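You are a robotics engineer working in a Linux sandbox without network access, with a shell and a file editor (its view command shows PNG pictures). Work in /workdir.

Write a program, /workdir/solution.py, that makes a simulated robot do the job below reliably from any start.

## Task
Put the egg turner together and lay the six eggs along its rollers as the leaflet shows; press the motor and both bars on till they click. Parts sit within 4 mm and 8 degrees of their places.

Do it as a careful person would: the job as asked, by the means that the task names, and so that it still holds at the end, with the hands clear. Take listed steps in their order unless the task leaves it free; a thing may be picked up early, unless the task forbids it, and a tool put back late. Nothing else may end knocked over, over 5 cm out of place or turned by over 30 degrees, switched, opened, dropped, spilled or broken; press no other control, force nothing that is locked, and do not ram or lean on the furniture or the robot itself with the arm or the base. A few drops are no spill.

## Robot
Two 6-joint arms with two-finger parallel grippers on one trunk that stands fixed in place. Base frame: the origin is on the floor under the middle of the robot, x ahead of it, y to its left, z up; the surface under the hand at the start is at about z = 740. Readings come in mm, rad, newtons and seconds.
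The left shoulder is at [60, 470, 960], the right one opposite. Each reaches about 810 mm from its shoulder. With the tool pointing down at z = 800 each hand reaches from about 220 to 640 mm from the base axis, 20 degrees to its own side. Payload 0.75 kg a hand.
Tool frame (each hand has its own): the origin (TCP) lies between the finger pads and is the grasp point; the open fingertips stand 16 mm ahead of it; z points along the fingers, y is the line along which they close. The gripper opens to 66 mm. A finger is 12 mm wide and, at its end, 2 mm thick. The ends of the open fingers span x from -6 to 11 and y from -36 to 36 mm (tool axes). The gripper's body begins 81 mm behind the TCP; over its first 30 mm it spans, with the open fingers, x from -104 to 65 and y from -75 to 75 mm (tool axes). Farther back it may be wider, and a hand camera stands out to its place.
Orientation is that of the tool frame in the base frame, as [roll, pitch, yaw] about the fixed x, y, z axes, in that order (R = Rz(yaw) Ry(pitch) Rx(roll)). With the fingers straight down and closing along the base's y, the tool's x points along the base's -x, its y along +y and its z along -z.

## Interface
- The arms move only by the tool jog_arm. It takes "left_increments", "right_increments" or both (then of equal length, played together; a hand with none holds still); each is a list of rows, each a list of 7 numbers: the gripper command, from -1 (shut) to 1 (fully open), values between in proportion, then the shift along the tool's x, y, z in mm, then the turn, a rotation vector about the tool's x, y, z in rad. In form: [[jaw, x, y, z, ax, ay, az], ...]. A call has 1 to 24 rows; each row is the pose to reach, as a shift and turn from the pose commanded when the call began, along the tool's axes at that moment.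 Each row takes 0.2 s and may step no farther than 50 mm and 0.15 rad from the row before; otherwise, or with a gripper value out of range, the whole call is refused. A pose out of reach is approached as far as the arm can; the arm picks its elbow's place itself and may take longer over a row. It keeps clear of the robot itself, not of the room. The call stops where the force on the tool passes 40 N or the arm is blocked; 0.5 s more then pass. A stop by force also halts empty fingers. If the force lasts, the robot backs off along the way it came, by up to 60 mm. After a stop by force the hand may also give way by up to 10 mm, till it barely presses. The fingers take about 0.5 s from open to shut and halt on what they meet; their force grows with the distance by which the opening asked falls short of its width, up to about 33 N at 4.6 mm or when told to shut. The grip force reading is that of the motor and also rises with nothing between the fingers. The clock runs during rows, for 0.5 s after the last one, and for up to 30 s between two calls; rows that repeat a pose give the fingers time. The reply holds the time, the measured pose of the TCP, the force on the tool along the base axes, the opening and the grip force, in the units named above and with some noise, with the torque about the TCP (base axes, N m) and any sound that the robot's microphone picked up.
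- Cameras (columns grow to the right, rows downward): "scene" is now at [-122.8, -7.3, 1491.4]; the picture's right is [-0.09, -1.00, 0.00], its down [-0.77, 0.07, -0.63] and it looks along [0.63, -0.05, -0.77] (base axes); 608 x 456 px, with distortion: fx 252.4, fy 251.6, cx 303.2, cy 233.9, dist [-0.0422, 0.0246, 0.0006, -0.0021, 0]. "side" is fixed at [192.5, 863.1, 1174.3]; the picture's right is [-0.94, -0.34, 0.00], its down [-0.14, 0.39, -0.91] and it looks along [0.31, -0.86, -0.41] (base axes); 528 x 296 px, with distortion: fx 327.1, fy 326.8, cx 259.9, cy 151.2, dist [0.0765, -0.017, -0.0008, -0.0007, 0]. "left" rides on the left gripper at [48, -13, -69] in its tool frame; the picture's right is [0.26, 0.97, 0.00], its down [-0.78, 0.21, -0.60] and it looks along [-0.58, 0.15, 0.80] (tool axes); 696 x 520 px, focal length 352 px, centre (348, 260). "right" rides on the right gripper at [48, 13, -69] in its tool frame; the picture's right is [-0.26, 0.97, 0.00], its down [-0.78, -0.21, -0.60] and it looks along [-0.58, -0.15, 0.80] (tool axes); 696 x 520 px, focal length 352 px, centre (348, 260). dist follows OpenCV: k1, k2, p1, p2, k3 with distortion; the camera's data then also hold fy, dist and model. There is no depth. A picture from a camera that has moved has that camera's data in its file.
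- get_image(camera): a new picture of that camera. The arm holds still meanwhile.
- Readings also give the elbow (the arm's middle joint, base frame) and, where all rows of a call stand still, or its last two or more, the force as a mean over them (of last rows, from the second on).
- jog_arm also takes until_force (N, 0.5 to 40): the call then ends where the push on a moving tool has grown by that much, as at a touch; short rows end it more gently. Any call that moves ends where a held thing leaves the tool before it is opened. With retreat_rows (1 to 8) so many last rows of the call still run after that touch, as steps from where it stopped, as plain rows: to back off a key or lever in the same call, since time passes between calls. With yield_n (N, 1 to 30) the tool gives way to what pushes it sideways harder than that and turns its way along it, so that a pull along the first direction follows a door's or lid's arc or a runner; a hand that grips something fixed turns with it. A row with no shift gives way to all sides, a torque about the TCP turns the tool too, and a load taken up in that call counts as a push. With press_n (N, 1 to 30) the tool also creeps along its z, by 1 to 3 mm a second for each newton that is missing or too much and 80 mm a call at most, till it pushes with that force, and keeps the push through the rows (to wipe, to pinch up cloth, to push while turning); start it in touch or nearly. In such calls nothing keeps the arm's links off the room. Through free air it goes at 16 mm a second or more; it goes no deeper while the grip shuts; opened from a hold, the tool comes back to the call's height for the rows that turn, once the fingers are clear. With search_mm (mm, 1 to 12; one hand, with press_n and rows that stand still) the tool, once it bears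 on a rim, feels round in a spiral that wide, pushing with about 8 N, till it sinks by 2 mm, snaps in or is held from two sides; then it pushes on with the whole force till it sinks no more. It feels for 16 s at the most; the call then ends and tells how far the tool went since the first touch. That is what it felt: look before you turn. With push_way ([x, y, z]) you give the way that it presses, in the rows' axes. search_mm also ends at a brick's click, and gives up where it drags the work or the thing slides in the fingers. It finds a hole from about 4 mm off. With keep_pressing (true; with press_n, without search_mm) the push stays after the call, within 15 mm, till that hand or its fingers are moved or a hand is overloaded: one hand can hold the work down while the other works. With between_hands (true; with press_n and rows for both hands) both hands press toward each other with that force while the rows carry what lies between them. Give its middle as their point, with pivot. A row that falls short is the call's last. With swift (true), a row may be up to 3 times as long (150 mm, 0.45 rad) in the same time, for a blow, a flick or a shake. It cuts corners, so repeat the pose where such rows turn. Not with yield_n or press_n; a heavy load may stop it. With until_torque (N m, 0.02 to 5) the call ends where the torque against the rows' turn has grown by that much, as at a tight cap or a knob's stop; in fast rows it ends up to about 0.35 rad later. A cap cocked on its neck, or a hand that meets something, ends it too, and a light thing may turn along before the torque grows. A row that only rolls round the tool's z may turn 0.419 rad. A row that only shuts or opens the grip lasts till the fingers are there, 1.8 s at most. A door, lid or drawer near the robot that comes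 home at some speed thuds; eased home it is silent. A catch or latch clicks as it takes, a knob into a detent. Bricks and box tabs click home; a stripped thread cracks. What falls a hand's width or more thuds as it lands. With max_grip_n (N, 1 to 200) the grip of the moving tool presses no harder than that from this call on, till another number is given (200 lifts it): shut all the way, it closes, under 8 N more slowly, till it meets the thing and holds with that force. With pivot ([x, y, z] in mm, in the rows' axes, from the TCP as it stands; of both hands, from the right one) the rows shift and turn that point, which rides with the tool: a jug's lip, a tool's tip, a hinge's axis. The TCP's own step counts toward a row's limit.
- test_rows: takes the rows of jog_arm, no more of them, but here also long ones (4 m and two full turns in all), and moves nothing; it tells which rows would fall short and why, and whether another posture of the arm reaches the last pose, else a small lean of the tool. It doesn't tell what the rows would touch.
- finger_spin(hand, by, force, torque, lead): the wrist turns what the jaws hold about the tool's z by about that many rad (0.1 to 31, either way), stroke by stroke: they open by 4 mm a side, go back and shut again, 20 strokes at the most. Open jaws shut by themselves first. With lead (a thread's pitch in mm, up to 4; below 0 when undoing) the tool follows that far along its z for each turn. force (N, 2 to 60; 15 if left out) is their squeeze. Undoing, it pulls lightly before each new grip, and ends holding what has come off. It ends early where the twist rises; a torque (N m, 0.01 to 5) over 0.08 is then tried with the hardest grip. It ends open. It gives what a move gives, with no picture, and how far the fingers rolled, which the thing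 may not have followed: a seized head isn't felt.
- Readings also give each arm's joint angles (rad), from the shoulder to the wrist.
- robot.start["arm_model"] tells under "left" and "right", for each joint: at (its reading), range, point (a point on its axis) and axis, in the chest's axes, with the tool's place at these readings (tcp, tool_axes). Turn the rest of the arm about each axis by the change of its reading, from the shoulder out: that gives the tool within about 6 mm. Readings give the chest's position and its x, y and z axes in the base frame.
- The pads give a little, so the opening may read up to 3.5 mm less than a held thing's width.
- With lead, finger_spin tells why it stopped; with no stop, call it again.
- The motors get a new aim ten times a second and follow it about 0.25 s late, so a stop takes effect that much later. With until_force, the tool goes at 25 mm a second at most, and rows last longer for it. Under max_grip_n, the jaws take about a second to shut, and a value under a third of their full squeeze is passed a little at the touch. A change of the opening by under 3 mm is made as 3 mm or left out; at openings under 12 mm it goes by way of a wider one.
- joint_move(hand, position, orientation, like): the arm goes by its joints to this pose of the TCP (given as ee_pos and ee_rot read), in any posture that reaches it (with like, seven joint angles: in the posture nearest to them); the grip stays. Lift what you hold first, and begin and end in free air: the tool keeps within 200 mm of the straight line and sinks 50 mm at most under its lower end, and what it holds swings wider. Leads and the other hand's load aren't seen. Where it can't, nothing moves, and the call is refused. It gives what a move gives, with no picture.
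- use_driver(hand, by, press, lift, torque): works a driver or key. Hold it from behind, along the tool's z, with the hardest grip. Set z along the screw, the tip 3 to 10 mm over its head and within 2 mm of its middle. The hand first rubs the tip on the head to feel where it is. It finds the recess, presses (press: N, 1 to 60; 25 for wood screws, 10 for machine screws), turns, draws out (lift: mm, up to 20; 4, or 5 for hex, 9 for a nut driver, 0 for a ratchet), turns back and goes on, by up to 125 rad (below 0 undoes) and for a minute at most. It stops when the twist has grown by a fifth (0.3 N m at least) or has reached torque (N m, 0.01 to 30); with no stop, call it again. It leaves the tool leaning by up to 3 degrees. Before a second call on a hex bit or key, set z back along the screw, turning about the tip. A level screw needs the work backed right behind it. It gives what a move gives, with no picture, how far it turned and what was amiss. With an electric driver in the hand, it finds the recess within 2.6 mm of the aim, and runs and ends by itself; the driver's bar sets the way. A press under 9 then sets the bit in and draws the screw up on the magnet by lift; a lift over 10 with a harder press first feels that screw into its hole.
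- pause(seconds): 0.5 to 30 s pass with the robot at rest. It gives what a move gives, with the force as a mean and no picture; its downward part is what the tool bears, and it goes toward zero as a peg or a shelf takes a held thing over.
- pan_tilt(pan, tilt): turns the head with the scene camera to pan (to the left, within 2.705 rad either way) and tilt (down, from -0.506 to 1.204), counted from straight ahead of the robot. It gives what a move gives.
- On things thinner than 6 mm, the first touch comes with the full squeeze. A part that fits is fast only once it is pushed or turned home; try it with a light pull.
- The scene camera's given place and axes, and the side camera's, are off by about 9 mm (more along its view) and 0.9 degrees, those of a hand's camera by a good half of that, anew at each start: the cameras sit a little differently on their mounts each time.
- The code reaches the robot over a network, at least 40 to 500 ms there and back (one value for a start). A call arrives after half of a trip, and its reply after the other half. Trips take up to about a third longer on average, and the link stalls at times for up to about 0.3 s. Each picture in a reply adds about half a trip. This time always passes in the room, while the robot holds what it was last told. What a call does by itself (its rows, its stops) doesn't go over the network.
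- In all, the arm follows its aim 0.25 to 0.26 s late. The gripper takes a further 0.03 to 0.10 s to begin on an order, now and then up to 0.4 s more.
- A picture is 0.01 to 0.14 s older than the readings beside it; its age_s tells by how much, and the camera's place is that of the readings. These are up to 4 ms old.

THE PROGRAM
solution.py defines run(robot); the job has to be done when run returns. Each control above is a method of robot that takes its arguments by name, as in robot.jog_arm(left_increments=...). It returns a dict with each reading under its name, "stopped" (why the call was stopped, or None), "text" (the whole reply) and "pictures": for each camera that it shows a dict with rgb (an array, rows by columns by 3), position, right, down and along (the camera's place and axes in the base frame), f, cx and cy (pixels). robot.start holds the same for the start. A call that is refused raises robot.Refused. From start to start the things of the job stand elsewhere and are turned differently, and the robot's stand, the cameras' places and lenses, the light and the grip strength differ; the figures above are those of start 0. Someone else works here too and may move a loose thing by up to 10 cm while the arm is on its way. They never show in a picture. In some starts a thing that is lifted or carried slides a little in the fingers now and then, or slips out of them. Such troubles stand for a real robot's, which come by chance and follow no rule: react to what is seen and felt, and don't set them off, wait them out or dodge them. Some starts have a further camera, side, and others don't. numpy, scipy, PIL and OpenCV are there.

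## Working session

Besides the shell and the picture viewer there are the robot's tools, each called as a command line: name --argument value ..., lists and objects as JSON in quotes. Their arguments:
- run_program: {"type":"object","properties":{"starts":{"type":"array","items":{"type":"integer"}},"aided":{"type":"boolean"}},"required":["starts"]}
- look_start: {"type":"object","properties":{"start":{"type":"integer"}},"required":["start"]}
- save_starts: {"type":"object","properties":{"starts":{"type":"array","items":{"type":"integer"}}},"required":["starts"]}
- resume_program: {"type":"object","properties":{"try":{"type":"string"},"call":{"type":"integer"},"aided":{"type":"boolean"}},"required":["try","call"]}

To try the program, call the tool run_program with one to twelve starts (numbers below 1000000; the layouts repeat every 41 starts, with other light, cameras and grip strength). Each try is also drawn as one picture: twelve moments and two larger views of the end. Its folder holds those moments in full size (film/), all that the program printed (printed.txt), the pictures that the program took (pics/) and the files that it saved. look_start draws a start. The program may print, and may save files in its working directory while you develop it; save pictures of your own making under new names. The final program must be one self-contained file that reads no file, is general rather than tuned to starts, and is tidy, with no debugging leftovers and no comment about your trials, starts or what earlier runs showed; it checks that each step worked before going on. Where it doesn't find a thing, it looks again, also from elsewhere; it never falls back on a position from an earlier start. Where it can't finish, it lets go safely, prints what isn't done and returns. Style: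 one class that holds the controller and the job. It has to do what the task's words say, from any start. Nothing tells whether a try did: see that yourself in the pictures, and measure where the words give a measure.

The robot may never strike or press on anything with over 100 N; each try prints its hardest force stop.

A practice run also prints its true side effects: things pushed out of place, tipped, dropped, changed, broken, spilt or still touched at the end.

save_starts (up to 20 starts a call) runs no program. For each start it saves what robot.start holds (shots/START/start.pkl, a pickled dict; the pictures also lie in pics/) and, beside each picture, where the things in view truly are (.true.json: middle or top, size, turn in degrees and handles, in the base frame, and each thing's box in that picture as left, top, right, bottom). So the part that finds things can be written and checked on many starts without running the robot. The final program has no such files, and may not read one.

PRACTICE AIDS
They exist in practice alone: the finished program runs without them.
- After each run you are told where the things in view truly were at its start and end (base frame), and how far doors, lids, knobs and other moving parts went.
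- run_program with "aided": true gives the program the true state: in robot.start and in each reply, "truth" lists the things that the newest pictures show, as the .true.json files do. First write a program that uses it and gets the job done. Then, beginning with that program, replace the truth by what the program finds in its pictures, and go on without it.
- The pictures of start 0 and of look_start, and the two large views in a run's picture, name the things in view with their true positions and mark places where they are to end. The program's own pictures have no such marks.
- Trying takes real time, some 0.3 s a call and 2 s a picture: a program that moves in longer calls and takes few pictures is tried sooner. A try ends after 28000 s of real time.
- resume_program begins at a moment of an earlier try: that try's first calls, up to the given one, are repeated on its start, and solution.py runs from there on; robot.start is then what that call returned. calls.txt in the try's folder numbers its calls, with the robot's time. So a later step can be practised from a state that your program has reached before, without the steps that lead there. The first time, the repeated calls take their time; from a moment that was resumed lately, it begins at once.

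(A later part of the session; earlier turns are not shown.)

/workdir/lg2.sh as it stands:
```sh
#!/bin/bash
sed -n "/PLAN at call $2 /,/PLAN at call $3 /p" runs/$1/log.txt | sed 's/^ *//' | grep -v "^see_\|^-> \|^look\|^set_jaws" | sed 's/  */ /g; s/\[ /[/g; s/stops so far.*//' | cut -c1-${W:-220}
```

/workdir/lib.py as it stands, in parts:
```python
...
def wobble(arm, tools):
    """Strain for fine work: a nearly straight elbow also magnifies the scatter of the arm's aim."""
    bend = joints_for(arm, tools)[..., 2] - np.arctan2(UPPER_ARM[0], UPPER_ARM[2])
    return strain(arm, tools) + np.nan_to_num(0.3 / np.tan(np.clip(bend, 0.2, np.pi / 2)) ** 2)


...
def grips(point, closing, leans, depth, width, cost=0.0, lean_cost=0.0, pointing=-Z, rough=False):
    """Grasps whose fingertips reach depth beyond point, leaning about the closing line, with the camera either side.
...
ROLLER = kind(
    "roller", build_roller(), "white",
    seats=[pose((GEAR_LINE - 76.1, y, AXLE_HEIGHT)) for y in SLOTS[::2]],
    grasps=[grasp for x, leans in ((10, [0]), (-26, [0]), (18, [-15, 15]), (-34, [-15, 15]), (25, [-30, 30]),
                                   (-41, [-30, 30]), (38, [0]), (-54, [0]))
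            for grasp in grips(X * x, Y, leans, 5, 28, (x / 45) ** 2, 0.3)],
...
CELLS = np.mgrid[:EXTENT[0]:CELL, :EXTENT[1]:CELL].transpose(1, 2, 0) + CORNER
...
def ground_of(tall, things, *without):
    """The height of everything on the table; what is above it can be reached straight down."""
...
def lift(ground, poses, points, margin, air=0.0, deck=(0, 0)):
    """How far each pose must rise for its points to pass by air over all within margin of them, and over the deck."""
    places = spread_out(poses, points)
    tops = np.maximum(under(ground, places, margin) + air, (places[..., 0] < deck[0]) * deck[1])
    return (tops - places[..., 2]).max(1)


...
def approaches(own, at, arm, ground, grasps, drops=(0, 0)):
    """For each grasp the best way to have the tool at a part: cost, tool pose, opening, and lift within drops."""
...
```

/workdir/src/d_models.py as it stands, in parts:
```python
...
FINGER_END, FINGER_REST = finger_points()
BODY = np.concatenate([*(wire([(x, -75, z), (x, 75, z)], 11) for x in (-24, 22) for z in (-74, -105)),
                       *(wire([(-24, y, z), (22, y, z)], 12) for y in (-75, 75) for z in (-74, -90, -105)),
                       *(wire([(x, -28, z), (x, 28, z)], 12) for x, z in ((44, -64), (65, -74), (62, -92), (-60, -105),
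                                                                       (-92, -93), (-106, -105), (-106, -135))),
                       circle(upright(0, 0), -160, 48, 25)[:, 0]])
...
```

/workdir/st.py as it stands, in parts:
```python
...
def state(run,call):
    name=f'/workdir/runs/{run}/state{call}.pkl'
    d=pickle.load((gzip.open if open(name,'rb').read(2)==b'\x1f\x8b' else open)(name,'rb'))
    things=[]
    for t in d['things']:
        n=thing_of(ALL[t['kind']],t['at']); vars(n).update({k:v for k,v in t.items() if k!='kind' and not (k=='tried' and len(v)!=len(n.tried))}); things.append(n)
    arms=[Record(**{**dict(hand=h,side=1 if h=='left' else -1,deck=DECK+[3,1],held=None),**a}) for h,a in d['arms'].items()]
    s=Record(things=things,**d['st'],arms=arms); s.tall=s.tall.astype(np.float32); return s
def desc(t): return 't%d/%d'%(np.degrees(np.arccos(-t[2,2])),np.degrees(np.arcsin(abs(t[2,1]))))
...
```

```bash
cd /workdir && cat st.py && cat src/g_ground.py | cut -c1-200 | sed -n 1,120p && grep -n "def wobble" -A22 src/a_math.py && grep -n "def strain" -A12 src/a_math.py
```

```text
import sys,pickle,gzip,numpy as np
from lib import *
np.set_printoptions(precision=1,suppress=True,linewidth=200)
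ALL={k.name:k for k in (*KINDS,FRAME_KIND,HOLDERS_KIND)}
def state(run,call):
    name=f'/workdir/runs/{run}/state{call}.pkl'
    d=pickle.load((gzip.open if open(name,'rb').read(2)==b'\x1f\x8b' else open)(name,'rb'))
    things=[]
    for t in d['things']:
        n=thing_of(ALL[t['kind']],t['at']); vars(n).update({k:v for k,v in t.items() if k!='kind' and not (k=='tried' and len(v)!=len(n.tried))}); things.append(n)
    arms=[Record(**{**dict(hand=h,side=1 if h=='left' else -1,deck=DECK+[3,1],held=None),**a}) for h,a in d['arms'].items()]
    s=Record(things=things,**d['st'],arms=arms); s.tall=s.tall.astype(np.float32); return s
def desc(t): return 't%d/%d'%(np.degrees(np.arccos(-t[2,2])),np.degrees(np.arcsin(abs(t[2,1]))))
if __name__=='__main__':
    s=state(*sys.argv[1:3])
    for t in s.things: print(t.kind.name,t.at[:3,3],t.at[:3,0].round(2).tolist(),t.seat,t.pressed)
    print('tall',s.tall.max(), (s.tall>0).sum())


# ---------------------------------------------------------------- the table seen from above

CORNER, EXTENT = np.array([120.0, -950.0]), (800, 1900)
CELL = 2.0
CELLS = np.mgrid[:EXTENT[0]:CELL, :EXTENT[1]:CELL].transpose(1, 2, 0) + CORNER
DECK = np.array([177.5, 838.0])  # the front edge and top of the robot's own deck, as the arms keep clear of it


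def footprint(model, at, size=CELLS.shape[:2], corner=CORNER):
    mask = np.zeros(size, np.uint8)
    for hull in model.hulls:
        polygon = cv2.convexHull(((apply(at, hull)[:, :2] - corner) / CELL)[:, ::-1].astype(np.float32))
        cv2.fillConvexPoly(mask, np.round(polygon * 8).astype(np.int32), 1, shift=3)
    return mask


def disc(radius):
    return cv2.getStructuringElement(cv2.MORPH_ELLIPSE if radius < 12 else cv2.MORPH_RECT, (2 * radius + 1,) * 2)


def mosaic(views, colour, height):
    """How much each place on a level plane shows a colour, in the views that look down on it most steeply."""
    places = np.dstack([CELLS, np.full(CELLS.shape[:2], height)]).astype(np.float32)
    total, weights = 0, 0.004
    for view in views:
        ahead = apply(inverse(view.camera).astype(np.float32), places)
        spots = pixels(ahead)
        steep = (view.camera[2, 3] - height) / np.linalg.norm(ahead, axis=2)
        weight = (sample(view.blocked, spots) == 0) * steep ** 8
        total, weights = total + weight * sample(colour_map(view, colour), spots), weights + weight
    return (total / weights).astype(np.float32)


def tall_things(views, beyond):
    """The height of what stands at the back of the table: the leaning leaflet and the basket."""
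    heights = np.zeros(CELLS.shape[:2], np.float32)
    for colour, blur, slope, top, bulge in (("white", 1, 1.9, 330, 0), ("wood", 3, 100, 135, 2)):
        mask = ((cv2.GaussianBlur(mosaic(views, colour, TABLE), (0, 0), blur) > 0.5 / blur ** 0.7)
                & (CELLS[..., 0] > beyond)).astype(np.uint8)
        closed = cv2.morphologyEx(mask, cv2.MORPH_CLOSE, disc(2))
        outlines = cv2.findContours(closed, cv2.RETR_EXTERNAL, cv2.CHAIN_APPROX_SIMPLE)[0]
        solid = cv2.morphologyEx(cv2.drawContours(mask * 0, outlines, -1, 1, -1), cv2.MORPH_OPEN, disc(12))
        for outer in cv2.findContours(solid, cv2.RETR_EXTERNAL, cv2.CHAIN_APPROX_SIMPLE)[0]:
            if cv2.contourArea(outer) > 2500:
                body = cv2.dilate(cv2.fillConvexPoly(mask * 0, cv2.convexHull(outer), 1), disc(bulge))
                heights = np.maximum(heights, np.minimum(body.cumsum(0) * CELL * slope, top) * body.any(0))
    return heights.astype(np.float32)


def top_of(model, at):
    """The upper side of a shape on a millimetre grid: (slices, heights) for each of its pieces."""
    back = inverse(at)
    for hull, faces in zip(model.hulls, model.solids.faces):
        corners = apply(at, hull)[:, :2] - CORNER
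        low, high = np.maximum(corners.min(0).astype(int), 0), np.minimum(corners.max(0).astype(int) + 2, EXTENT)
        if (high > low).all():
            faces = faces[faces[:, 3] > -999] @ back
            places = np.mgrid[low[0]:high[0], low[1]:high[1]].transpose(1, 2, 0) + CORNER
            rises = np.where(np.abs(faces[:, 2]) < 1e-4, 1e-4, faces[:, 2])
            levels = -(places @ faces[:, :2].T + faces[:, 3] - 0.05) / rises
            top, bottom = levels[..., rises > 0].min(2), levels[..., rises < 0].max(2)
            yield np.s_[low[0]:high[0], low[1]:high[1]], np.where(top >= bottom, top, 0)


def ground_of(tall, things, *without):
    """The height of everything on the table; what is above it can be reached straight down."""
    heights = np.full(EXTENT, TABLE, np.float32)
    for thing in (thing for thing in things if thing not in without):
        if thing.drawn is None or thing.drawn[0] is not thing.at:
            thing.drawn = thing.at, list(top_of(thing.kind.model, thing.at))
        for cells, top in thing.drawn[1]:
            heights[cells] = np.maximum(heights[cells], top)
    return Record(tall=tall, heights=heights, grown={})


def under(ground, places, margin):
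    """The highest ground within a margin of each place, or within three times that for tall things, which overhang."""
    if margin not in ground.grown:
        tall = cv2.dilate(ground.tall, disc(round(3 * margin / CELL))) + np.float32(TABLE)
        ground.grown[margin] = np.maximum(cv2.dilate(ground.heights, disc(margin)),
                                          cv2.resize(tall, EXTENT[::-1], interpolation=cv2.INTER_NEAREST))
    cells = np.clip((places[..., :2] - CORNER + 0.5).astype(int), 0, np.array(EXTENT) - 1)
    return ground.grown[margin][cells[..., 0], cells[..., 1]]


def spread_out(poses, points):
    return points @ poses[:, :3, :3].transpose(0, 2, 1) + poses[:, None, :3, 3]


def lift(ground, poses, points, margin, air=0.0, deck=(0, 0)):
    """How far each pose must rise for its points to pass by air over all within margin of them, and over the deck."""
    places = spread_out(poses, points)
    tops = np.maximum(under(ground, places, margin) + air, (places[..., 0] < deck[0]) * deck[1])
    return (tops - places[..., 2]).max(1)


# ---------------------------------------------------------------- finding things

SURE, LIKELY = 0.36, 0.12  # how well colour and edges together must bear out a find


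def thing_of(own, at):
    return Record(kind=own, at=at, drawn=None, seat=None, pressed=False, tried=np.zeros(len(own.grasps)))


def best_views(views, own, at, most=3):
    """The views that show the most of a thing, and the most steeply."""
    points = apply(at, own.model.corners[::max(1, len(own.model.corners) // 60)])

    def worth(view):
        ahead = apply(inverse(view.camera), points)
        free = (sample(view.blocked, pixels(ahead)) == 0) & (ahead[:, 2] > 10)
        return free.mean() ** 2 * unit(view.camera[:3, 3] - at[:3, 3])[2] ** 3

    ranked = sorted(((worth(view), k) for k, view in enumerate(views)), reverse=True)
    return [views[k] for value, k in ranked if value > 0.25 * ranked[0][0] and views[k].arm is views[ranked[0][1]].arm][:most]


147:def wobble(arm, tools):
148-    """Strain for fine work: a nearly straight elbow also magnifies the scatter of the arm's aim."""
149-    bend = joints_for(arm, tools)[..., 2] - np.arctan2(UPPER_ARM[0], UPPER_ARM[2])
150-    return strain(arm, tools) + np.nan_to_num(0.3 / np.tan(np.clip(bend, 0.2, np.pi / 2)) ** 2)
151-
152-
153-SOFTNESS = np.array([0.8, 4, 4, 1.2, 5, 2.3]) / 1000  # a joint's friction is all there after so long a move
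154-
155-
156-def lag(hand, joints, sense):
157-    """How far the joints rest beyond their command, by sag and by friction against the sense of their last motion."""
158-    reach = np.linalg.norm(forward(hand, joints)[:2, 3] - SHOULDER[hand][:2])
159-    band = np.array([2.8, 1 + 0.035 * reach, 7, 3.2, 3.7, 4.7])
160-    sag = np.array([0, max(3, 0.025 * reach - 7.5) + band[1], 5.5 * np.sin(joints[1] + joints[2]), 0, 1.3, 0])
161-    return (sag - band * sense) / 1000
138:def strain(arm, tools):
139-    """How awkward tool poses are for an arm; infinite where it cannot work."""
140-    q = joints_for(arm, tools)
141-    room = np.minimum(q - WORK_LOWEST, WORK_HIGHEST - q)
142-    with np.errstate(invalid="ignore"):
143-        cost = (np.maximum(1 - room / [0.3, 0.14, 0.3, 0.5, 0.35, 0.5], 0) ** 2 * [1, 3, 1, 1, 1.5, 1]).sum(-1)
144-        return np.where((room > 0).all(-1), cost + 0.1 * q[..., 3] ** 2, np.inf)
145-
146-
147-def wobble(arm, tools):
148-    """Strain for fine work: a nearly straight elbow also magnifies the scatter of the arm's aim."""
149-    bend = joints_for(arm, tools)[..., 2] - np.arctan2(UPPER_ARM[0], UPPER_ARM[2])
150-    return strain(arm, tools) + np.nan_to_num(0.3 / np.tan(np.clip(bend, 0.2, np.pi / 2)) ** 2)
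```

```bash
cd /workdir && cat > t15.py <<'E'
from st import *
s=state('038_start32',351)
t=[t for t in s.things if t.kind is ROLLER and t.seat is None][0]
g=ground_of(s.tall,s.things,t); h=s.arms[0]
print('tall along x at y=167', [(int(CELLS[i,0,0]),int(s.tall[i,int((167+950)/2)])) for i in range(255,300,3)])
print('heights', [(x,int(g.heights[x-120,167+950])) for x in range(560,660,5)])
own=ROLLER
for k,gr in enumerate(own.grasps):
    tools=(t.at@own.turns)@gr.at
    tilt=np.degrees(np.arccos(-tools[:,2,2])); aside=np.degrees(np.arcsin(abs(tools[:,2,1])))
    w=wobble(h,tools)
    for j in np.nonzero(np.isfinite(w)&(tilt<57))[0]:
        op=(28+4)/np.cos(np.radians(aside[j]))+10*np.tan(np.radians(aside[j]))
        T=tools[j:j+1]
        parts=[lift(g,T,BODY,2,2,h.deck)[0]]
        for side in(-1,1):
            m=T.copy(); m[:,:3,3]+=T[:,:3,1]*side*op/2
            parts+= [lift(g,m,FINGER_END*[1,side,1],0,0,h.deck)[0], lift(g,m,FINGER_REST*[1,side,1],2,1,h.deck)[0]]
        if max(parts)<25: print(k,j,'tilt %.0f aside %.0f w %.1f'%(tilt[j],aside[j],w[j]),tools[j,:3,2].round(2).tolist(),tools[j,:3,0].round(2).tolist(),np.array(parts))
E
python t15.py | head -60; grep -n "FINGER_END\|FINGER_REST\|^BODY\|^PAD" -A3 src/d_models.py | head -50
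```

```text
tall along x at y=167 [(630, 0), (636, 0), (642, 0), (648, 0), (654, 0), (660, 0), (666, 0), (672, 0), (678, 0), (684, 0), (690, 0), (696, 0), (702, 0), (708, 0), (714, 0)]
heights [(560, 740), (565, 740), (570, 740), (575, 748), (580, 748), (585, 776), (590, 748), (595, 748), (600, 748), (605, 776), (610, 748), (615, 740), (620, 740), (625, 740), (630, 740), (635, 740), (640, 740), (645, 740), (650, 740), (655, 740)]
0 3 tilt 23 aside 22 w 1.9 [0.38, 0.02, -0.92] [0.05, -1.0, -0.0] [-29.7 -20.7 -53.4  16.5   0.2]
0 4 tilt 30 aside 30 w 0.5 [0.5, 0.03, -0.87] [0.05, -1.0, -0.0] [-16.  -24.3 -55.3  21.7   8. ]
1 3 tilt 23 aside 22 w 3.3 [0.38, 0.02, -0.92] [-0.05, 1.0, 0.0] [-29.7  16.5   0.2 -20.7 -53.4]
1 4 tilt 30 aside 30 w 0.5 [0.5, 0.03, -0.87] [-0.05, 1.0, 0.0] [-16.   21.7   8.  -24.3 -55.3]
2 2 tilt 15 aside 15 w 2.2 [0.26, 0.01, -0.97] [0.05, -1.0, -0.0] [-48.  -17.8 -51.5  11.8  -4.4]
2 3 tilt 23 aside 22 w 0.4 [0.38, 0.02, -0.92] [0.05, -1.0, -0.0] [-29.8 -20.8 -53.5  19.4   0.1]
2 4 tilt 30 aside 30 w 0.3 [0.5, 0.03, -0.87] [0.05, -1.0, -0.0] [-16.  -24.3 -55.4  24.3  12.4]
3 2 tilt 15 aside 15 w 3.7 [0.26, 0.01, -0.97] [-0.05, 1.0, 0.0] [-53.7  11.8  -4.4 -17.8 -51.5]
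3 3 tilt 23 aside 22 w 0.5 [0.38, 0.02, -0.92] [-0.05, 1.0, 0.0] [-29.7  19.4   0.1 -20.8 -53.5]
3 4 tilt 30 aside 30 w 0.3 [0.5, 0.03, -0.87] [-0.05, 1.0, 0.0] [-16.   24.3  12.4 -24.3 -55.4]
4 2 tilt 21 aside 15 w 1.6 [0.26, -0.24, -0.93] [-0.02, -0.97, 0.25] [-44.1 -16.7 -46.8  11.1  -9.7]
4 3 tilt 27 aside 22 w 0.4 [0.38, -0.24, -0.89] [-0.05, -0.97, 0.24] [-26.  -19.7 -49.   19.4   4.6]
4 4 tilt 33 aside 30 w 0.3 [0.5, -0.23, -0.84] [-0.08, -0.97, 0.22] [ -7.4 -23.3 -51.2  24.4  12.8]
5 2 tilt 21 aside 15 w 2.3 [0.26, -0.24, -0.93] [0.02, 0.97, -0.25] [-35.5  11.1  -9.7 -16.7 -46.8]
5 3 tilt 27 aside 22 w 0.4 [0.38, -0.24, -0.89] [0.05, 0.97, -0.24] [-25.4  19.4   4.6 -19.7 -49. ]
5 4 tilt 33 aside 30 w 0.3 [0.5, -0.23, -0.84] [0.08, 0.97, -0.22] [ -9.4  24.4  12.8 -23.3 -51.2]
8 1 tilt 17 aside 7 w 1.4 [0.14, -0.25, -0.96] [0.02, -0.97, 0.26] [-48.8 -14.1 -44.6   6.6 -20.3]
8 2 tilt 21 aside 15 w 0.4 [0.26, -0.24, -0.93] [-0.02, -0.97, 0.25] [-44.1 -16.7 -46.9  14.8   0.3]
8 3 tilt 27 aside 22 w 0.2 [0.38, -0.24, -0.89] [-0.05, -0.97, 0.24] [-20.6 -19.8 -49.   19.7   5.3]
9 1 tilt 17 aside 7 w 1.9 [0.14, -0.25, -0.96] [-0.02, 0.97, -0.26] [-51.1   6.6 -20.3 -14.1 -44.6]
9 2 tilt 21 aside 15 w 0.4 [0.26, -0.24, -0.93] [0.02, 0.97, -0.25] [-46.4  14.8   0.3 -16.7 -46.9]
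9 3 tilt 27 aside 22 w 0.2 [0.38, -0.24, -0.89] [0.05, 0.97, -0.24] [-22.7  19.7   5.3 -19.8 -49. ]
10 4 tilt 33 aside 30 w 1.0 [0.47, 0.28, -0.84] [0.18, -0.96, -0.23] [ -9.4 -23.4 -51.2  24.5  13.3]
11 4 tilt 33 aside 30 w 1.4 [0.47, 0.28, -0.84] [-0.18, 0.96, 0.23] [ -7.3  24.5  13.3 -23.4 -51.2]
12 1 tilt 31 aside 7 w 4.6 [0.14, -0.49, -0.86] [-0.02, -0.87, 0.49] [-33.7 -13.4 -38.    8.1   5.1]
12 2 tilt 33 aside 15 w 0.5 [0.25, -0.49, -0.84] [-0.08, -0.87, 0.48] [-26.7 -16.  -40.5  15.7  10.3]
12 3 tilt 37 aside 22 w 0.3 [0.36, -0.48, -0.8] [-0.15, -0.88, 0.46] [-23.  -19.  -42.9  20.5   9. ]
13 2 tilt 33 aside 15 w 0.6 [0.25, -0.49, -0.84] [0.08, 0.87, -0.48] [-17.1  15.7  10.3 -16.  -40.5]
13 3 tilt 37 aside 22 w 0.3 [0.36, -0.48, -0.8] [0.15, 0.88, -0.46] [-13.2  20.5   9.  -19.  -42.9]
16 0 tilt 30 aside 0 w 3.5 [0.03, -0.5, -0.87] [0.04, -0.87, 0.5] [-58.5 -11.2 -35.6   7.4  -7. ]
16 1 tilt 31 aside 7 w 0.5 [0.14, -0.49, -0.86] [-0.02, -0.87, 0.49] [-54.5 -13.4 -38.1  11.3  -6.7]
16 2 tilt 33 aside 15 w 0.2 [0.25, -0.49, -0.84] [-0.08, -0.87, 0.48] [-49.8 -16.1 -40.6  18.5   2. ]
16 3 tilt 37 aside 22 w 0.2 [0.36, -0.48, -0.8] [-0.15, -0.88, 0.46] [-22.6 -19.1 -43.   22.9  12.4]
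17 0 tilt 30 aside 0 w 4.1 [0.03, -0.5, -0.87] [-0.04, 0.87, -0.5] [-59.    7.4  -7.  -11.2 -35.6]
17 1 tilt 31 aside 7 w 0.5 [0.14, -0.49, -0.86] [0.02, 0.87, -0.49] [-55.   11.3  -6.7 -13.4 -38.1]
17 2 tilt 33 aside 15 w 0.3 [0.25, -0.49, -0.84] [0.08, 0.87, -0.48] [-50.3  18.5   2.  -16.1 -40.6]
17 3 tilt 37 aside 22 w 0.2 [0.36, -0.48, -0.8] [0.15, 0.88, -0.46] [-21.4  22.9  12.4 -19.1 -43. ]
20 4 tilt 30 aside 30 w 1.8 [0.5, 0.03, -0.87] [0.05, -1.0, -0.0] [-16.  -24.3 -55.3  21.8   8. ]
21 4 tilt 30 aside 30 w 3.0 [0.5, 0.03, -0.87] [-0.05, 1.0, 0.0] [-15.9  21.8   8.  -24.3 -55.3]
22 2 tilt 15 aside 15 w 0.6 [0.26, 0.01, -0.97] [0.05, -1.0, -0.0] [-48.  -17.8 -51.5  11.8  -4.4]
22 3 tilt 23 aside 22 w 0.3 [0.38, 0.02, -0.92] [0.05, -1.0, -0.0] [-29.8 -20.8 -53.5  19.4   0.1]
22 4 tilt 30 aside 30 w 0.2 [0.5, 0.03, -0.87] [0.05, -1.0, -0.0] [-16.1 -24.4 -55.4  24.2  12.4]
23 2 tilt 15 aside 15 w 0.7 [0.26, 0.01, -0.97] [-0.05, 1.0, 0.0] [-53.7  11.8  -4.4 -17.8 -51.5]
23 3 tilt 23 aside 22 w 0.3 [0.38, 0.02, -0.92] [-0.05, 1.0, 0.0] [-29.8  19.4   0.1 -20.8 -53.5]
23 4 tilt 30 aside 30 w 0.2 [0.5, 0.03, -0.87] [-0.05, 1.0, 0.0] [-16.1  24.2  12.4 -24.4 -55.4]
8:PAD = np.array([3.5, 0, 16])
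9-
10-
11-def stroke(start, end, count):
--
53:FINGER_END, FINGER_REST = finger_points()
54:BODY = np.concatenate([*(wire([(x, -75, z), (x, 75, z)], 11) for x in (-24, 22) for z in (-74, -105)),
55-                       *(wire([(-24, y, z), (22, y, z)], 12) for y in (-75, 75) for z in (-74, -90, -105)),
56-                       *(wire([(x, -28, z), (x, 28, z)], 12) for x, z in ((44, -64), (65, -74), (62, -92), (-60, -105),
57-                                                                       (-92, -93), (-106, -105), (-106, -135))),
```

```bash
cd /workdir && ls runs/038_start32/views | wc -l; cat rv.py | head -40; grep -n "PLAN\|!!" runs/038_start32/log.txt | cut -c1-200 | head -12
```

```text
180
from dv import *
from ld import show,gam
import sys
ALL={k.name:k for k in (*KINDS,FRAME_KIND,HOLDERS_KIND)}
def load(run):
    D=pickle.load(open(f'runs/{run}/data.pkl','rb'));D['run']=run;return D
def view(D,n):
    d=D['views'][n]
    if 'v' not in d:
        d['v']=Record(rgb=cv2.imdecode(d['rgb'],1) if 'rgb' in d else cv2.imread(f"runs/{D['run']}/views/{n}.png"),camera=d['camera'],blocked=blind_spots(d['mount'],d['opening']),arm=d['hand'],hand=d['hand'],n=n,table=d.get('table',BROWN))
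    return d['v']
def fitim(D,k,s=None,crop=400,at=None):
    f=D['fits'][k];v=view(D,f['views'][-1]);own=ALL[f['kind']];at=f['at'] if at is None else at
    size=np.linalg.norm(own.model.corners-own.middle,axis=1).max()*2.4*352/np.linalg.norm(v.camera[:3,3]-at[:3,3])
    s=s or float(np.clip(crop/size,crop/520,3))
    return label(draw(v,[(own.model,at)],s,.7,crop,[(ALL[n].model,p) for n,p in f['others']]),'F%d V%d %.2f'%(k,f['views'][-1],f['score']))
if __name__=='__main__':
    D=load(sys.argv[1]);ims=[]
    for a in sys.argv[2:]:
        if a[0]=='V': ims.append(label(gam(view(D,int(a[1:])).rgb),a))
        else: ims.append(fitim(D,int(a[1:])))
    show(ims,'a',2 if any(a[0]=='V' for a in sys.argv[2:]) else 4)
160:PLAN at call 70 idler gear move(left idler gear[465.1 329.3 753.9] [526.4 -30.4 768. ] g0 c3.7 pick0.0 o24 place3.7 l8.5) seat2 1.6s
280:PLAN at call 102 idler gear move(right idler gear[525.7 -30.4 768. ] [ 525.2 -142.   768. ] g2 c27.4 pick17.9 o17 place0.3 l1.0) seat0 15.5s
394:PLAN at call 133 idler gear move(left idler gear[516.8 344.2 753.3] [526.2 -30.3 768. ] g1 c3.7 pick0.0 o23 place3.6 l10.5) seat2 1.5s
505:PLAN at call 164 idler gear move(right idler gear[525.3 -30.4 768. ] [525.4 -86.4 768. ] g2 c27.8 pick17.0 o17 place0.6 l1.9) seat1 8.7s
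616:PLAN at call 194 idler gear move(left idler gear[638.1 310.  753.2] [526.5 -30.1 768. ] g3 c4.5 pick0.6 o23 place3.1 l7.4) seat2 0.9s
774:PLAN at call 236 roller move(right roller[444.9 102.4 768.9] [ 449.8 -114.4  768. ] g8 c3.0 pick2.1 o47 place0.2 l0.5) seat1 0.5s
877:PLAN at call 263 roller move(right roller[ 448.7 -114.3  768.6] [ 449.7 -170.1  768. ] g1 c9.1 pick0.1 o40 place0.1 l0.5) seat0 0.5s
969:PLAN at call 287 roller move(left roller[445.  198.2 768.6] [ 450.1 -114.6  768. ] g8 c3.9 pick0.2 o40 place3.1 l0.5) seat1 0.4s
1077:PLAN at call 317 roller move(left roller[445.9 247.2 768.2] [450.1 -58.7 768. ] g8 c2.1 pick0.3 o40 place1.1 l0.5) seat2 0.3s
1195:PLAN at call 351 roller None 1.3s
1196:!! STEP Lost no roller is seen that can be reached 
1344:PLAN at call 401 roller None 1.3s
```

```bash
cd /workdir && sed -n 1,146p src/d_models.py | cut -c1-170
```

```text
# ---------------------------------------------------------------- the gripper

MOUNT = {"left": pose((49.5, -12.7, -69.9), spin((-0.5442, -0.4188, 1.2636))),
         "right": pose((48.3, 13.2, -69.9), spin((-0.4484, -0.5826, 1.7584)))}
FULL_OPENING = 66.0
PAD = np.array([3.5, 0, 16])


def stroke(start, end, count):
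    start, end = np.array(start, float), np.array(end, float)
    return np.array([(start + (end - start) * (i + 0.5) / count, unit(end - start)) for i in range(count)])


@lru_cache(maxsize=None)
def fingers(opening):
    """Both wedge-shaped fingers; only the lines that show well in the hand's camera are kept."""
    pieces, marks = [], []
    for side in (-1, 1):
        points = np.array([(-1.5, 0, 15.24), (8.52, 0, 15.48), (-1.5, 1.55, 15.24), (8.52, 1.55, 15.48),
                           (-20.88, 5.37, -39.24), (18.88, 5.56, -38.28), (-20.88, 26, -39.24), (18.88, 26, -38.28),
                           (2.22, 1.76, -2.22), (-10.88, 5.37, -39.0), (9.26, 5.56, -38.51)])
        points = (points + Y * opening / 2) * [1, side, 1]
        marks += [stroke(points[a], points[b], count)
                  for a, b, count in ((0, 1, 20), (1, 3, 3), (0, 4, 40), (1, 5, 40), (3, 7, 40), (8, 9, 24), (8, 10, 24))]
        root = [(x, side * (opening / 2 + y), z) for x, z in ((-21, -38), (19, -38), (-30, -81), (32, -50), (36, -81))
                for y in (5, 36)]
        pieces += [convex(points[:8]), convex(root)]
    for piece in pieces:
        piece.edges = piece.edges[:0]
    return shape(*pieces, marks=marks)


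def wire(corners, step):
    """Points along the lines between every two of some corners."""
    corners = np.array(corners, float)
    return np.concatenate([np.linspace(a, b, int(np.linalg.norm(b - a) / step) + 2)
                           for k, a in enumerate(corners) for b in corners[:k]])


def finger_points():
    """Points on the finger on the +y side when shut: close together on its end, farther apart on the rest."""
    def ring(back):
        return [(3.5 + side * (5 + 0.28 * back), y, 16 - back) for side in (-1, 0, 1) for y in (0.1 * back, 1.6 + 0.45 * back)]

    end = [point for back in (0, 2, 4.5, 7.5, 11, 15, 19, 24, 29) for point in ring(back)]
    end += [(x, y, 16) for x in (1, 6) for y in (0, 1.6)]
    rest = [point for back in range(35, 72, 7) for point in ring(back)]
    return np.array(end), np.r_[rest, [(x, 28, z) for x in (-26, -13, 0, 13, 26) for z in (-56, -66)]]


FINGER_END, FINGER_REST = finger_points()
BODY = np.concatenate([*(wire([(x, -75, z), (x, 75, z)], 11) for x in (-24, 22) for z in (-74, -105)),
                       *(wire([(-24, y, z), (22, y, z)], 12) for y in (-75, 75) for z in (-74, -90, -105)),
                       *(wire([(x, -28, z), (x, 28, z)], 12) for x, z in ((44, -64), (65, -74), (62, -92), (-60, -105),
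                                                                       (-92, -93), (-106, -105), (-106, -135))),
                       circle(upright(0, 0), -160, 48, 25)[:, 0]])


# ---------------------------------------------------------------- the parts, each in its own axes

FLOOR, AXLE_HEIGHT, WALL_HEIGHT, GEAR_LINE = 8.0, 28.0, 36.0, 58.4
SLOTS = -70.0 + 28 * np.arange(7)
MOTOR_SLOT = -98.0
TUBE = (95.2, 74.2)
FAR_PEGS = ((GEAR_LINE, -122.2, 44.3), (GEAR_LINE, 122.2, 44.3))
NEAR_PEGS = ((-104.3, -91.2, 36.5), (-104.3, 119.2, 36.5))


def wall(x, ends, slots):
    cuts = [ends[0], *(y + side for y in slots for side in (-4.45, 4.45)), ends[1]]
    xs = (x - 3.08, x + 3.08)
    return [box(xs, ends, (FLOOR, 24)), *(box(xs, cuts[k:k + 2], (24, WALL_HEIGHT)) for k in range(0, len(cuts), 2))]


def build_frame():
    pieces = [box((-115.2, 115), (-132.1, 132.1), (0, FLOOR)), *wall(-103.25, (-91, 119), SLOTS[::2]),
              *wall(GEAR_LINE - 10, (-115.2, 115.2), SLOTS), *wall(GEAR_LINE + 10, (-115.2, 115.2), [MOTOR_SLOT, *SLOTS])]
    for x, y, z in FAR_PEGS + NEAR_PEGS:
        pieces += [box((x - 7.85, x + 7.85), (y - 7, y + 7), (FLOOR, z)),
                   lathe([(0, 3.8), (9.8, 3.8), (11.3, 2.3)], upright(x, y, z))]
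    pieces.append(lathe([(FLOOR, 10), (34, 10)], upright(*TUBE), rims=[(34, 6.2), (32.1, 4.3)]))
    pieces += [box(xs, ys, (FLOOR, 13.6)) for xs, ys in (((71.5, 113.6), (-124.3, -120.5)), ((71.5, 113.6), (-75.5, -71.7)),
                                                        ((109.8, 113.6), (-124.3, -71.7)))]
    return shape(*pieces)


def build_holders():
    """The roller rack, the gear rack, the egg board and the thermometer's stand, which are screwed down as a set."""
    pieces = [box((-122.6, 70), (175, 375.2), (0, FLOOR)), box((104.3, 144.7), (185.6, 366), (0, FLOOR)),
              box((-34.8, 113.2), (-372.4, -168.4), (0.9, 8.9)), box((-136.8, -84.8), (-346.2, -294.2), (0.9, 8.9)),
              lathe([(8.9, 10.9), (34.9, 10.9)], upright(-110.8, -320.2), rims=[(34.9, 4.9)])]
    for x in (-108.5, 43.1, 63.2):
        pieces += wall(x, (178.9, 371.3), 203.1 + 48 * np.arange(4))
    for x in (114.5, 134.5):
        pieces += wall(x, (199.8, 351.8), (217.8, 275.8, 333.8))
    pieces += [box((x - 20, x + 20), (y - 2.5, y + 2.5), (8.9, 13.4)) for x in (0.2, 78.2) for y in -353.3 + 33.15 * np.arange(6)]
    return shape(*pieces)


def rod(start, end, radius, **options):
    return lathe([(start, radius), (end, radius)], **options)


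def build_toothed_gear():
    tooth = np.array([(x, side * y, z) for x in (-5.5, 5.5) for side in (-1, 1) for y, z in ((1.35, 12.2), (0.42, 15.2))])
    return shape(lathe([(-13, 3.3), (-12.3, 4), (12.3, 4), (13, 3.3)]), rod(-5.5, 5.5, 12.5, smooth=True),
                 *(convex(tooth @ spin(X * turn).T) for turn in np.radians(range(0, 360, 18))))


def build_roller():
    flanges = (-73.6, -8.05, 57.6)
    feet = [(x + side * 1.5, 14.4) for x in flanges for side in (-1, 1)][1:-1]
    return shape(rod(-90, -75.1, 3.97), rod(59.1, 90.3, 3.97), rod(-73.6, 57.6, 14.1, smooth=True, rims=feet),
                 rod(70.6, 81.6, 15), *(rod(x - 1.48, x + 1.48, 18) for x in flanges))


def build_motor():
    body = convex([(x * (17 - cut), y * (22 - cut), z) for x in (-1, 1) for y in (-1, 1) for cut, z in ((0, 0), (0, 40), (2, 42))])
    label = [(-9.1, -15.1, 42), (9.1, -15.1, 42), (9.1, 15.1, 42), (-9.1, 15.1, 42)]
    shaft = pose((0, 0, 20))
    return shape(body, rod(-39.4, -28.7, 14.8, at=shaft), rod(-28.7, -17, 2.9, at=shaft, smooth=True),
                 marks=[stroke(label[k - 1], label[k], 14) for k in range(4)])


def build_bar(half_width, pegs):
    holes = (pegs[1][1] - pegs[0][1]) / 2
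    half_length = holes + (10 if half_width > 10 else 8)
    return shape(box((-half_width, half_width), (-half_length, half_length), (0, 14.6)),
                 marks=[circle(upright(0, side * holes), 14.6, 4.1) for side in (-1, 1)])


def build_thermometer():
    return shape(rod(-25, 0, 3.9), lathe([(0, 20), (10.5, 20), (12, 19)], rims=[(0, 20), (10.5, 20), (12, 18.4)], smooth=True),
                 marks=[circle(np.eye(4), 12, 1.3)])


def build_egg():
    """The pointed end lies toward +x."""
    angles = np.linspace(0.06, np.pi - 0.06, 21)
    x = -np.cos(angles)
    return shape(lathe(np.c_[26.5 * x, 19.85 * np.sin(angles) * (1 - 0.16 * x + 0.04 * x * x)], smooth=True))


FRAME, HOLDERS, TOOTHED_GEAR = build_frame(), build_holders(), build_toothed_gear()
```

```bash
cd /workdir && cat > t15.py <<'E'
from st import *
s=state('038_start32',351)
t=[t for t in s.things if t.kind is ROLLER and t.seat is None][0]
g=ground_of(s.tall,s.things,t); h=s.arms[0]
sets={'gear':grips(X*76.1,X,[0],-6,11)+grips(X*76.1,X,[0],-8,11),
 'flange':grips(X*-8.05,X,[0],-14.4,3),
 'shallow':[gr for x,l in ((-26,0),(-34,-15),(-34,15),(-41,-30),(-41,30),(-54,0),(-54,-15),(-54,15)) for gr in grips(X*x,Y,[l],2.5,28)],
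 'axle':grips(X*-83,Y,range(-40,41,20),2,8)}
for n,gs in sets.items():
    for h in s.arms:
        p=approaches(ROLLER,t.at,h,g,gs)
        print(n,h.hand,[('%.1f'%x.cost,desc(x.tool),'l%.1f'%x.lift) for x in p if x.cost<100])
E
python t15.py; ./lg2.sh 038_start34 135 560 | cut -c1-190 | head -120
```

```text
gear left [('5.7', 't37/0', 'l0.0'), ('4.3', 't37/0', 'l0.0'), ('5.2', 't37/0', 'l0.0'), ('3.9', 't37/0', 'l0.0')]
gear right []
flange left [('1.0', 't30/0', 'l0.0'), ('0.9', 't22/0', 'l0.0')]
flange right []
shallow left [('52.0', 't16/7', 'l4.2'), ('52.4', 't16/7', 'l4.2'), ('64.3', 't29/0', 'l5.2'), ('64.9', 't29/0', 'l5.2'), ('66.2', 't16/7', 'l5.7'), ('66.3', 't16/7', 'l5.7')]
shallow right []
axle left [('2.9', 't42/14', 'l0.0'), ('2.9', 't42/14', 'l0.0'), ('3.3', 't21/7', 'l0.0'), ('3.4', 't21/7', 'l0.0'), ('4.0', 't7/7', 'l0.0'), ('4.6', 't7/7', 'l0.0'), ('86.5', 't29/22', 'l7.6'), ('87.1', 't29/22', 'l7.6')]
axle right []
PLAN at call 135 idler gear move(right idler gear[527.3 -40.9 768. ] [526.4 -96.6 768. ] g2 c28.2 pick15.0 o17 place0.5 l1.9) seat0 8.7s
pick move(right idler gear[527.3 -40.9 768. ] [526.4 -96.6 768. ] g2 c28.2 pick15.0 o17 place0.5 l1.9) seat0 (t=300)
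#136 jog_arm r 1 F [0.5 0.1 0.1] w 66.0 0.0 
travel left <[300. 500. 990.] t0> (t=310)
#137 jog_arm l 20 F [6.6 -2.9 -1.2] w 66.0 0.1 
#138 jog_arm l 19 F [5.3 -1.3 0.2] w 66.0 0.1 
#139 jog_arm l 19 F [4.7 -0.1 0.9] w 66.0 0.1 
miss [0.8 -0.4 -1.2] [-2.2 -5. -0.5]
travel right <[527. -65. 865.] t15> (t=324)
#140 jog_arm r 19 F [-5. -1.2 -2.5] w 66.0 0.1 
#141 jog_arm r 19 F [-7.3 -4.4 -0.8] w 66.0 0.0 
#142 jog_arm r 19 F [-9.9 -7.7 -0.1] w 66.0 0.0 
miss [-0.6 -0.4 -0.4] [-3.1 1.1 1. ]
glide right <[527. -65. 844.4] t15> (t=337)
#143 jog_arm r 7 F [0.9 0.1 3. ] w 66.0 0.0 
miss [0.1 -0.3 -0.6] [-4.4 -0.7 -4.2]
recognise idler gear[528.2 -40.7 768. ] V38 (t=339)
refit F12 idler gear V38 s0.98 n64 [1.1 0.3 2.5] [-0. -1. 0.6]
refit F13 idler gear V38 s0.98 n64 [1.1 0.3 2.5] [-0. -1. 0.6]
SEEN True idler gear[528.8 -40.6 768. ] x [1.0, -0.01, -0.0] seat 1 TRUE [524, -36, 768] yaw 90 tilt 11
travel right <[528.7 -50.4 809. ] t15> (t=339)
#145 jog_arm r 6 F [-9.5 -8.4 0.7] w 66.0 0.1 
miss [-0.7 -0.1 -0. ] [3.3 0.7 -5.4]
refit F14 idler gear V39 s0.92 n125 [0.2 -0.1 1.5] [-0. -0.1 0.2]
SEEN True idler gear[528.7 -41. 768.1] x [1.0, -0.01, -0.0] seat 1 TRUE [524, -36, 768] yaw 90 tilt 11
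#147 jog_arm r 1 F [-4.1 -3.3 0.8] w 17.4 0.0 
line_up right <[528.7 -50.8 800. ] t15> [[3.5 0. 16. ]] 1.00 (t=343)
glide right <[528.7 -50.8 804.5] t15> 
#148 jog_arm r 4 F [2.9 2.3 2.1] w 17.4 0.0 
miss [0.3 -1.1 -2.7] [-0.5 -2.9 2.4]
glide right <[528.7 -50.8 803. ] t15> 
#149 jog_arm r 3 F [-8.1 -7.1 1.6] w 17.4 0.0 
miss [-0.8 -0.7 -2.6] [-1.4 2. 2.7]
lower right <[528.7 -50.8 791.3] t15> (t=346)
glide right <[528.7 -50.8 791.3] t15> 
#150 jog_arm r 5 F [-8.7 -6.8 5.5] w 16.9 0.1 
miss [0.7 0.3 1.9] [-0.5 0. 2. ]
glide right <[528.7 -50.8 789.4] t15> 
#151 jog_arm r 4 F [2.5 1. 5.6] w 16.9 0.0 
miss [0.7 0.3 3.7] [3.5 -0. -0.4]
#152 jog_arm r 1 F [6.2 3.9 6.5] w 9.9 32.6 
glide right <[529.7 -50.4 831.1] t15> (t=350)
#153 jog_arm r 10 F [-1.4 -1.2 -3.3] w 9.9 33.2 
miss [1.2 0.3 4.8] [1.1 -4.7 2.2]
place right <[526.4 -96.6 768. ] t179> 0 (t=353)
travel right <[527.2 -106. 851.1] t15> (t=353)
#154 jog_arm r 12 F [4.6 3.1 1. ] w 0.0 25.0 stopped in row 10 (right hand): the held thing left the tool; the commanded pose is now the measured one 
!! the idler gear slipped out of the fingers
!! the idler gear slipped out of the fingers
!! STEP Lost the idler gear slipped out of the fingers 
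glide right <[528.8 -99.5 865. ] t15> (t=356)
#155 jog_arm r 6 F [-1.9 -1.4 -3. ] w 0.0 26.1 
miss [3.7 2.9 12.6] [13.1 -18.8 6.9]
survey (t=358)
inspect (t=358)
#156 jog_arm l 1 F [-0.2 -0.2 -0.4] w 66.0 0.1 
take_command right 
#157 joint_move r 0 F [7.6 5.9 -0.1] w 0.0 25.7 
travel right <[300. -500. 990.] t0> 
#158 jog_arm r 18 F [8.7 4.6 0. ] w 0.0 25.1 
#159 jog_arm r 17 F [5.7 1.2 0.9] w 0.0 26.0 
#160 jog_arm r 17 F [5.1 0.6 1.2] w 0.0 25.0 
miss [0.2 -0.9 0.2] [-2.7 1.8 3. ]
travel left <[466.7 40.7 932. ] t26> 
#161 jog_arm l 22 F [-4.7 0.9 -0.8] w 66.0 0.2 
#162 jog_arm l 22 F [-6.3 5.7 -1.7] w 66.0 0.0 
miss [1.3 0.1 -3.1] [-2.5 1.1 -1.3]
#164 jog_arm r 1 F [3. -0.2 0.3] w 66.0 0.1 
travel left <[300. 500. 990.] t0> 
#165 jog_arm l 22 F [5.6 -2. 0.5] w 66.0 0.0 
#166 jog_arm l 22 F [4.8 0.5 0. ] w 66.0 0.1 
miss [1.5 0.1 -2.9] [-1.6 3.7 -4.6]
travel right <[464.9 -119.9 951.4] t18> 
#167 jog_arm r 20 F [-5.2 -2. -2.2] w 66.0 0.1 
#168 jog_arm r 19 F [-2.1 -1.5 0.4] w 66.0 0.1 
miss [0.2 0.3 -0.4] [2.6 -1.4 -1.2]
refit F15 idler gear V40 s0.90 n58 [0.8 -0.8 -1.9] [-0. -0.7 1.7]
SEEN True idler gear[529.1 15.5 768. ] x [1.0, 0.01, 0.0] seat 2 TRUE [524, 20, 768] yaw -90 tilt 79
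overview (t=403)
#170 jog_arm l 1 F [3. 0.4 -0.3] w 66.0 0.1 
travel right <[300. -500. 990.] t0> 
#171 jog_arm r 20 F [6.8 2. 0. ] w 66.0 0.0 
#172 jog_arm r 19 F [5.8 0.6 0.4] w 66.0 0.0 
miss [-0.5 -0.3 -0. ] [-0.7 1.8 2. ]
travel left <[421.5 19.2 1002.9] t18> 
#173 jog_arm l 22 F [-4.9 2.8 -1.1] w 66.0 0.1 
#174 jog_arm l 21 F [-4.5 7.7 -2.4] w 66.0 0.0 
miss [0. 0.9 -2.8] [2.8 7.7 2. ]
travel left <[458.3 81.9 1017. ] t8> 
#176 jog_arm l 10 F [-6.3 7.1 -3.5] w 66.0 0.0 
miss [0.6 0. -3.3] [-3. 3. 1.]
travel left <[457.9 121.6 1022.4] t8> 
#178 jog_arm l 6 F [5.8 -5.8 1.9] w 66.0 0.2 
miss [0.4 0.7 -3.2] [-0.7 9.7 0.5]
travel left <[474.2 189.1 1024.8] t8> 
#180 jog_arm l 8 F [1.9 -2. -0.4] w 66.0 0.0 
miss [-0. 1.3 -2.8] [1.8 6.1 -1.8]
travel left <[474.2 273.1 1024.8] t8> 
#182 jog_arm l 12 F [6.6 -4.2 2.6] w 66.0 0.1 
miss [1.8 -1. -2. ] [-0.5 -0.5 -0.8]
travel left <[496.6 351. 1026.1] t8> 
#184 jog_arm l 8 F [-5.5 3. -3.1] w 66.0 0.1 
miss [0.4 -0.5 -3.3] [-4.6 4.6 -0.4]
travel left <[496.6 390.3 1020.9] t18> 
#186 jog_arm l 6 F [7.6 -2.8 1.1] w 66.0 0.0 
miss [0.4 0.5 -2.3] [0.7 4.3 -2.2]
travel left <[496.6 474.3 1020.9] t18> 
#188 jog_arm l 9 F [6.7 -1.1 1.4] w 66.0 0.1 
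miss [0.6 -1.1 -2.8] [-2.7 -0.6 0.9]
#190 jog_arm r 1 F [1.6 -0.4 -0. ] w 66.0 0.1 
travel left <[300. 500. 990.] t0> 
#191 jog_arm l 15 F [5.7 -0.5 1.1] w 66.0 0.0 
#192 jog_arm l 15 F [4.2 0.5 1.3] w 66.0 0.0 
miss [0.9 -0.1 -1. ] [2.6 -0.9 1. ]
travel right <[417.4 -49.1 1008.1] t18> 
#193 jog_arm r 21 F [-5.4 -2. -2.3] w 66.0 0.1 
#194 jog_arm r 20 F [-4.4 -6.5 -2.1] w 66.0 0.1 
miss [-0.1 -0.4 -0.8] [-0.7 -2.4 3.9]
travel right <[448.7 -88.9 1024.7] t8> 
#196 jog_arm r 12 F [-7.8 -9.1 -3.3] w 66.0 0.0 
```

```bash
cd /workdir && awk '/PLAN at call 135/{f=1} f' runs/038_start34/log.txt | grep -v "^#\|^miss\|^travel\|^glide\|^refit" | cut -c1-200 | head -90
```

```text
PLAN at call 135 idler gear move(right idler gear[527.3 -40.9 768. ] [526.4 -96.6 768. ] g2 c28.2 pick15.0 o17 place0.5 l1.9) seat0 8.7s
pick move(right idler gear[527.3 -40.9 768. ] [526.4 -96.6 768. ] g2 c28.2 pick15.0 o17 place0.5 l1.9) seat0 (t=300)
  set_jaws right 66.00 (t=300)
    #136 jog_arm r 1 F [0.5 0.1 0.1] w 66.0 0.0  
  travel left <[300. 500. 990.] t0> (t=310)
    #137 jog_arm l 20 F [ 6.6 -2.9 -1.2] w 66.0 0.1  
    #138 jog_arm l 19 F [ 5.3 -1.3  0.2] w 66.0 0.1  
    #139 jog_arm l 19 F [ 4.7 -0.1  0.9] w 66.0 0.1  
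    miss [ 0.8 -0.4 -1.2] [-2.2 -5.  -0.5]
  travel right <[527. -65. 865.] t15> (t=324)
    #140 jog_arm r 19 F [-5.  -1.2 -2.5] w 66.0 0.1  
    #141 jog_arm r 19 F [-7.3 -4.4 -0.8] w 66.0 0.0  
    #142 jog_arm r 19 F [-9.9 -7.7 -0.1] w 66.0 0.0  
    miss [-0.6 -0.4 -0.4] [-3.1  1.1  1. ]
  glide right <[527.  -65.  844.4] t15> (t=337)
    #143 jog_arm r 7 F [0.9 0.1 3. ] w 66.0 0.0  
    miss [ 0.1 -0.3 -0.6] [-4.4 -0.7 -4.2]
  look V38
  see_frame V38 (t=339)
    -> True
  recognise idler gear[528.2 -40.7 768. ] V38 (t=339)
    refit F12 idler gear V38 s0.98 n64 [1.1 0.3 2.5] [-0.  -1.   0.6]
    see_part idler gear[528.2 -40.7 768. ] [V38] 6 
      refit F13 idler gear V38 s0.98 n64 [1.1 0.3 2.5] [-0.  -1.   0.6]
      see_idler_seat idler gear[528.8 -40.6 768. ] <[528.2 -40.7 768. ] t179> V38 
        -> True
      -> True
    SEEN True idler gear[528.8 -40.6 768. ] x [1.0, -0.01, -0.0] seat 1 TRUE [524, -36, 768] yaw 90 tilt 11
    -> True
  travel right <[528.7 -50.4 809. ] t15> (t=339)
    #145 jog_arm r 6 F [-9.5 -8.4  0.7] w 66.0 0.1  
    miss [-0.7 -0.1 -0. ] [ 3.3  0.7 -5.4]
  look V39
  see_part idler gear[528.8 -40.6 768. ] [V38,V39] 2 (t=342)
    refit F14 idler gear V39 s0.92 n125 [ 0.2 -0.1  1.5] [-0.  -0.1  0.2]
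    see_idler_seat idler gear[528.7 -41.  768.1] <[528.8 -40.6 768. ] t179> V39 
      -> True
    -> True
  SEEN True idler gear[528.7 -41.  768.1] x [1.0, -0.01, -0.0] seat 1 TRUE [524, -36, 768] yaw 90 tilt 11
  set_jaws right 17.00 (t=342)
    #147 jog_arm r 1 F [-4.1 -3.3  0.8] w 17.4 0.0  
  line_up right <[528.7 -50.8 800. ] t15> [[ 3.5  0.  16. ]] 1.00 (t=343)
    glide right <[528.7 -50.8 804.5] t15> 
      #148 jog_arm r 4 F [2.9 2.3 2.1] w 17.4 0.0  
      miss [ 0.3 -1.1 -2.7] [-0.5 -2.9  2.4]
    glide right <[528.7 -50.8 803. ] t15> 
      #149 jog_arm r 3 F [-8.1 -7.1  1.6] w 17.4 0.0  
      miss [-0.8 -0.7 -2.6] [-1.4  2.   2.7]
  lower right <[528.7 -50.8 791.3] t15> (t=346)
    glide right <[528.7 -50.8 791.3] t15> 
      #150 jog_arm r 5 F [-8.7 -6.8  5.5] w 16.9 0.1  
      miss [0.7 0.3 1.9] [-0.5  0.   2. ]
    glide right <[528.7 -50.8 789.4] t15> 
      #151 jog_arm r 4 F [2.5 1.  5.6] w 16.9 0.0  
      miss [0.7 0.3 3.7] [ 3.5 -0.  -0.4]
    -> 1.83
  set_jaws right 0 200 (t=349)
    #152 jog_arm r 1 F [6.2 3.9 6.5] w 9.9 32.6  
  glide right <[529.7 -50.4 831.1] t15> (t=350)
    #153 jog_arm r 10 F [-1.4 -1.2 -3.3] w 9.9 33.2  
    miss [1.2 0.3 4.8] [ 1.1 -4.7  2.2]
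  -> True
place right <[526.4 -96.6 768. ] t179> 0 (t=353)
  travel right <[ 527.2 -106.   851.1] t15> (t=353)
    #154 jog_arm r 12 F [4.6 3.1 1. ] w 0.0 25.0 stopped in row 10 (right hand): the held thing left the tool; the commanded pose is now the measured one 
    !! the idler gear slipped out of the fingers
  !! the idler gear slipped out of the fingers
!! STEP Lost the idler gear slipped out of the fingers 
  #155 jog_arm r 6 F [-1.9 -1.4 -3. ] w 0.0 26.1  
  miss [ 3.7  2.9 12.6] [ 13.1 -18.8   6.9]
survey (t=358)
  inspect (t=358)
    set_jaws left 66.00 
      #156 jog_arm l 1 F [-0.2 -0.2 -0.4] w 66.0 0.1  
    take_command right 
      #157 joint_move r 0 F [ 7.6  5.9 -0.1] w 0.0 25.7  
    travel right <[ 300. -500.  990.] t0> 
      #158 jog_arm r 18 F [8.7 4.6 0. ] w 0.0 25.1  
      #159 jog_arm r 17 F [5.7 1.2 0.9] w 0.0 26.0  
      #160 jog_arm r 17 F [5.1 0.6 1.2] w 0.0 25.0  
      miss [ 0.2 -0.9  0.2] [-2.7  1.8  3. ]
    travel left <[466.7  40.7 932. ] t26> 
      #161 jog_arm l 22 F [-4.7  0.9 -0.8] w 66.0 0.2  
      #162 jog_arm l 22 F [-6.3  5.7 -1.7] w 66.0 0.0  
      miss [ 1.3  0.1 -3.1] [-2.5  1.1 -1.3]
    look V40
    see_frame V40 12 
      -> True
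    set_jaws right 66.00 
      #164 jog_arm r 1 F [ 3.  -0.2  0.3] w 66.0 0.1  
```

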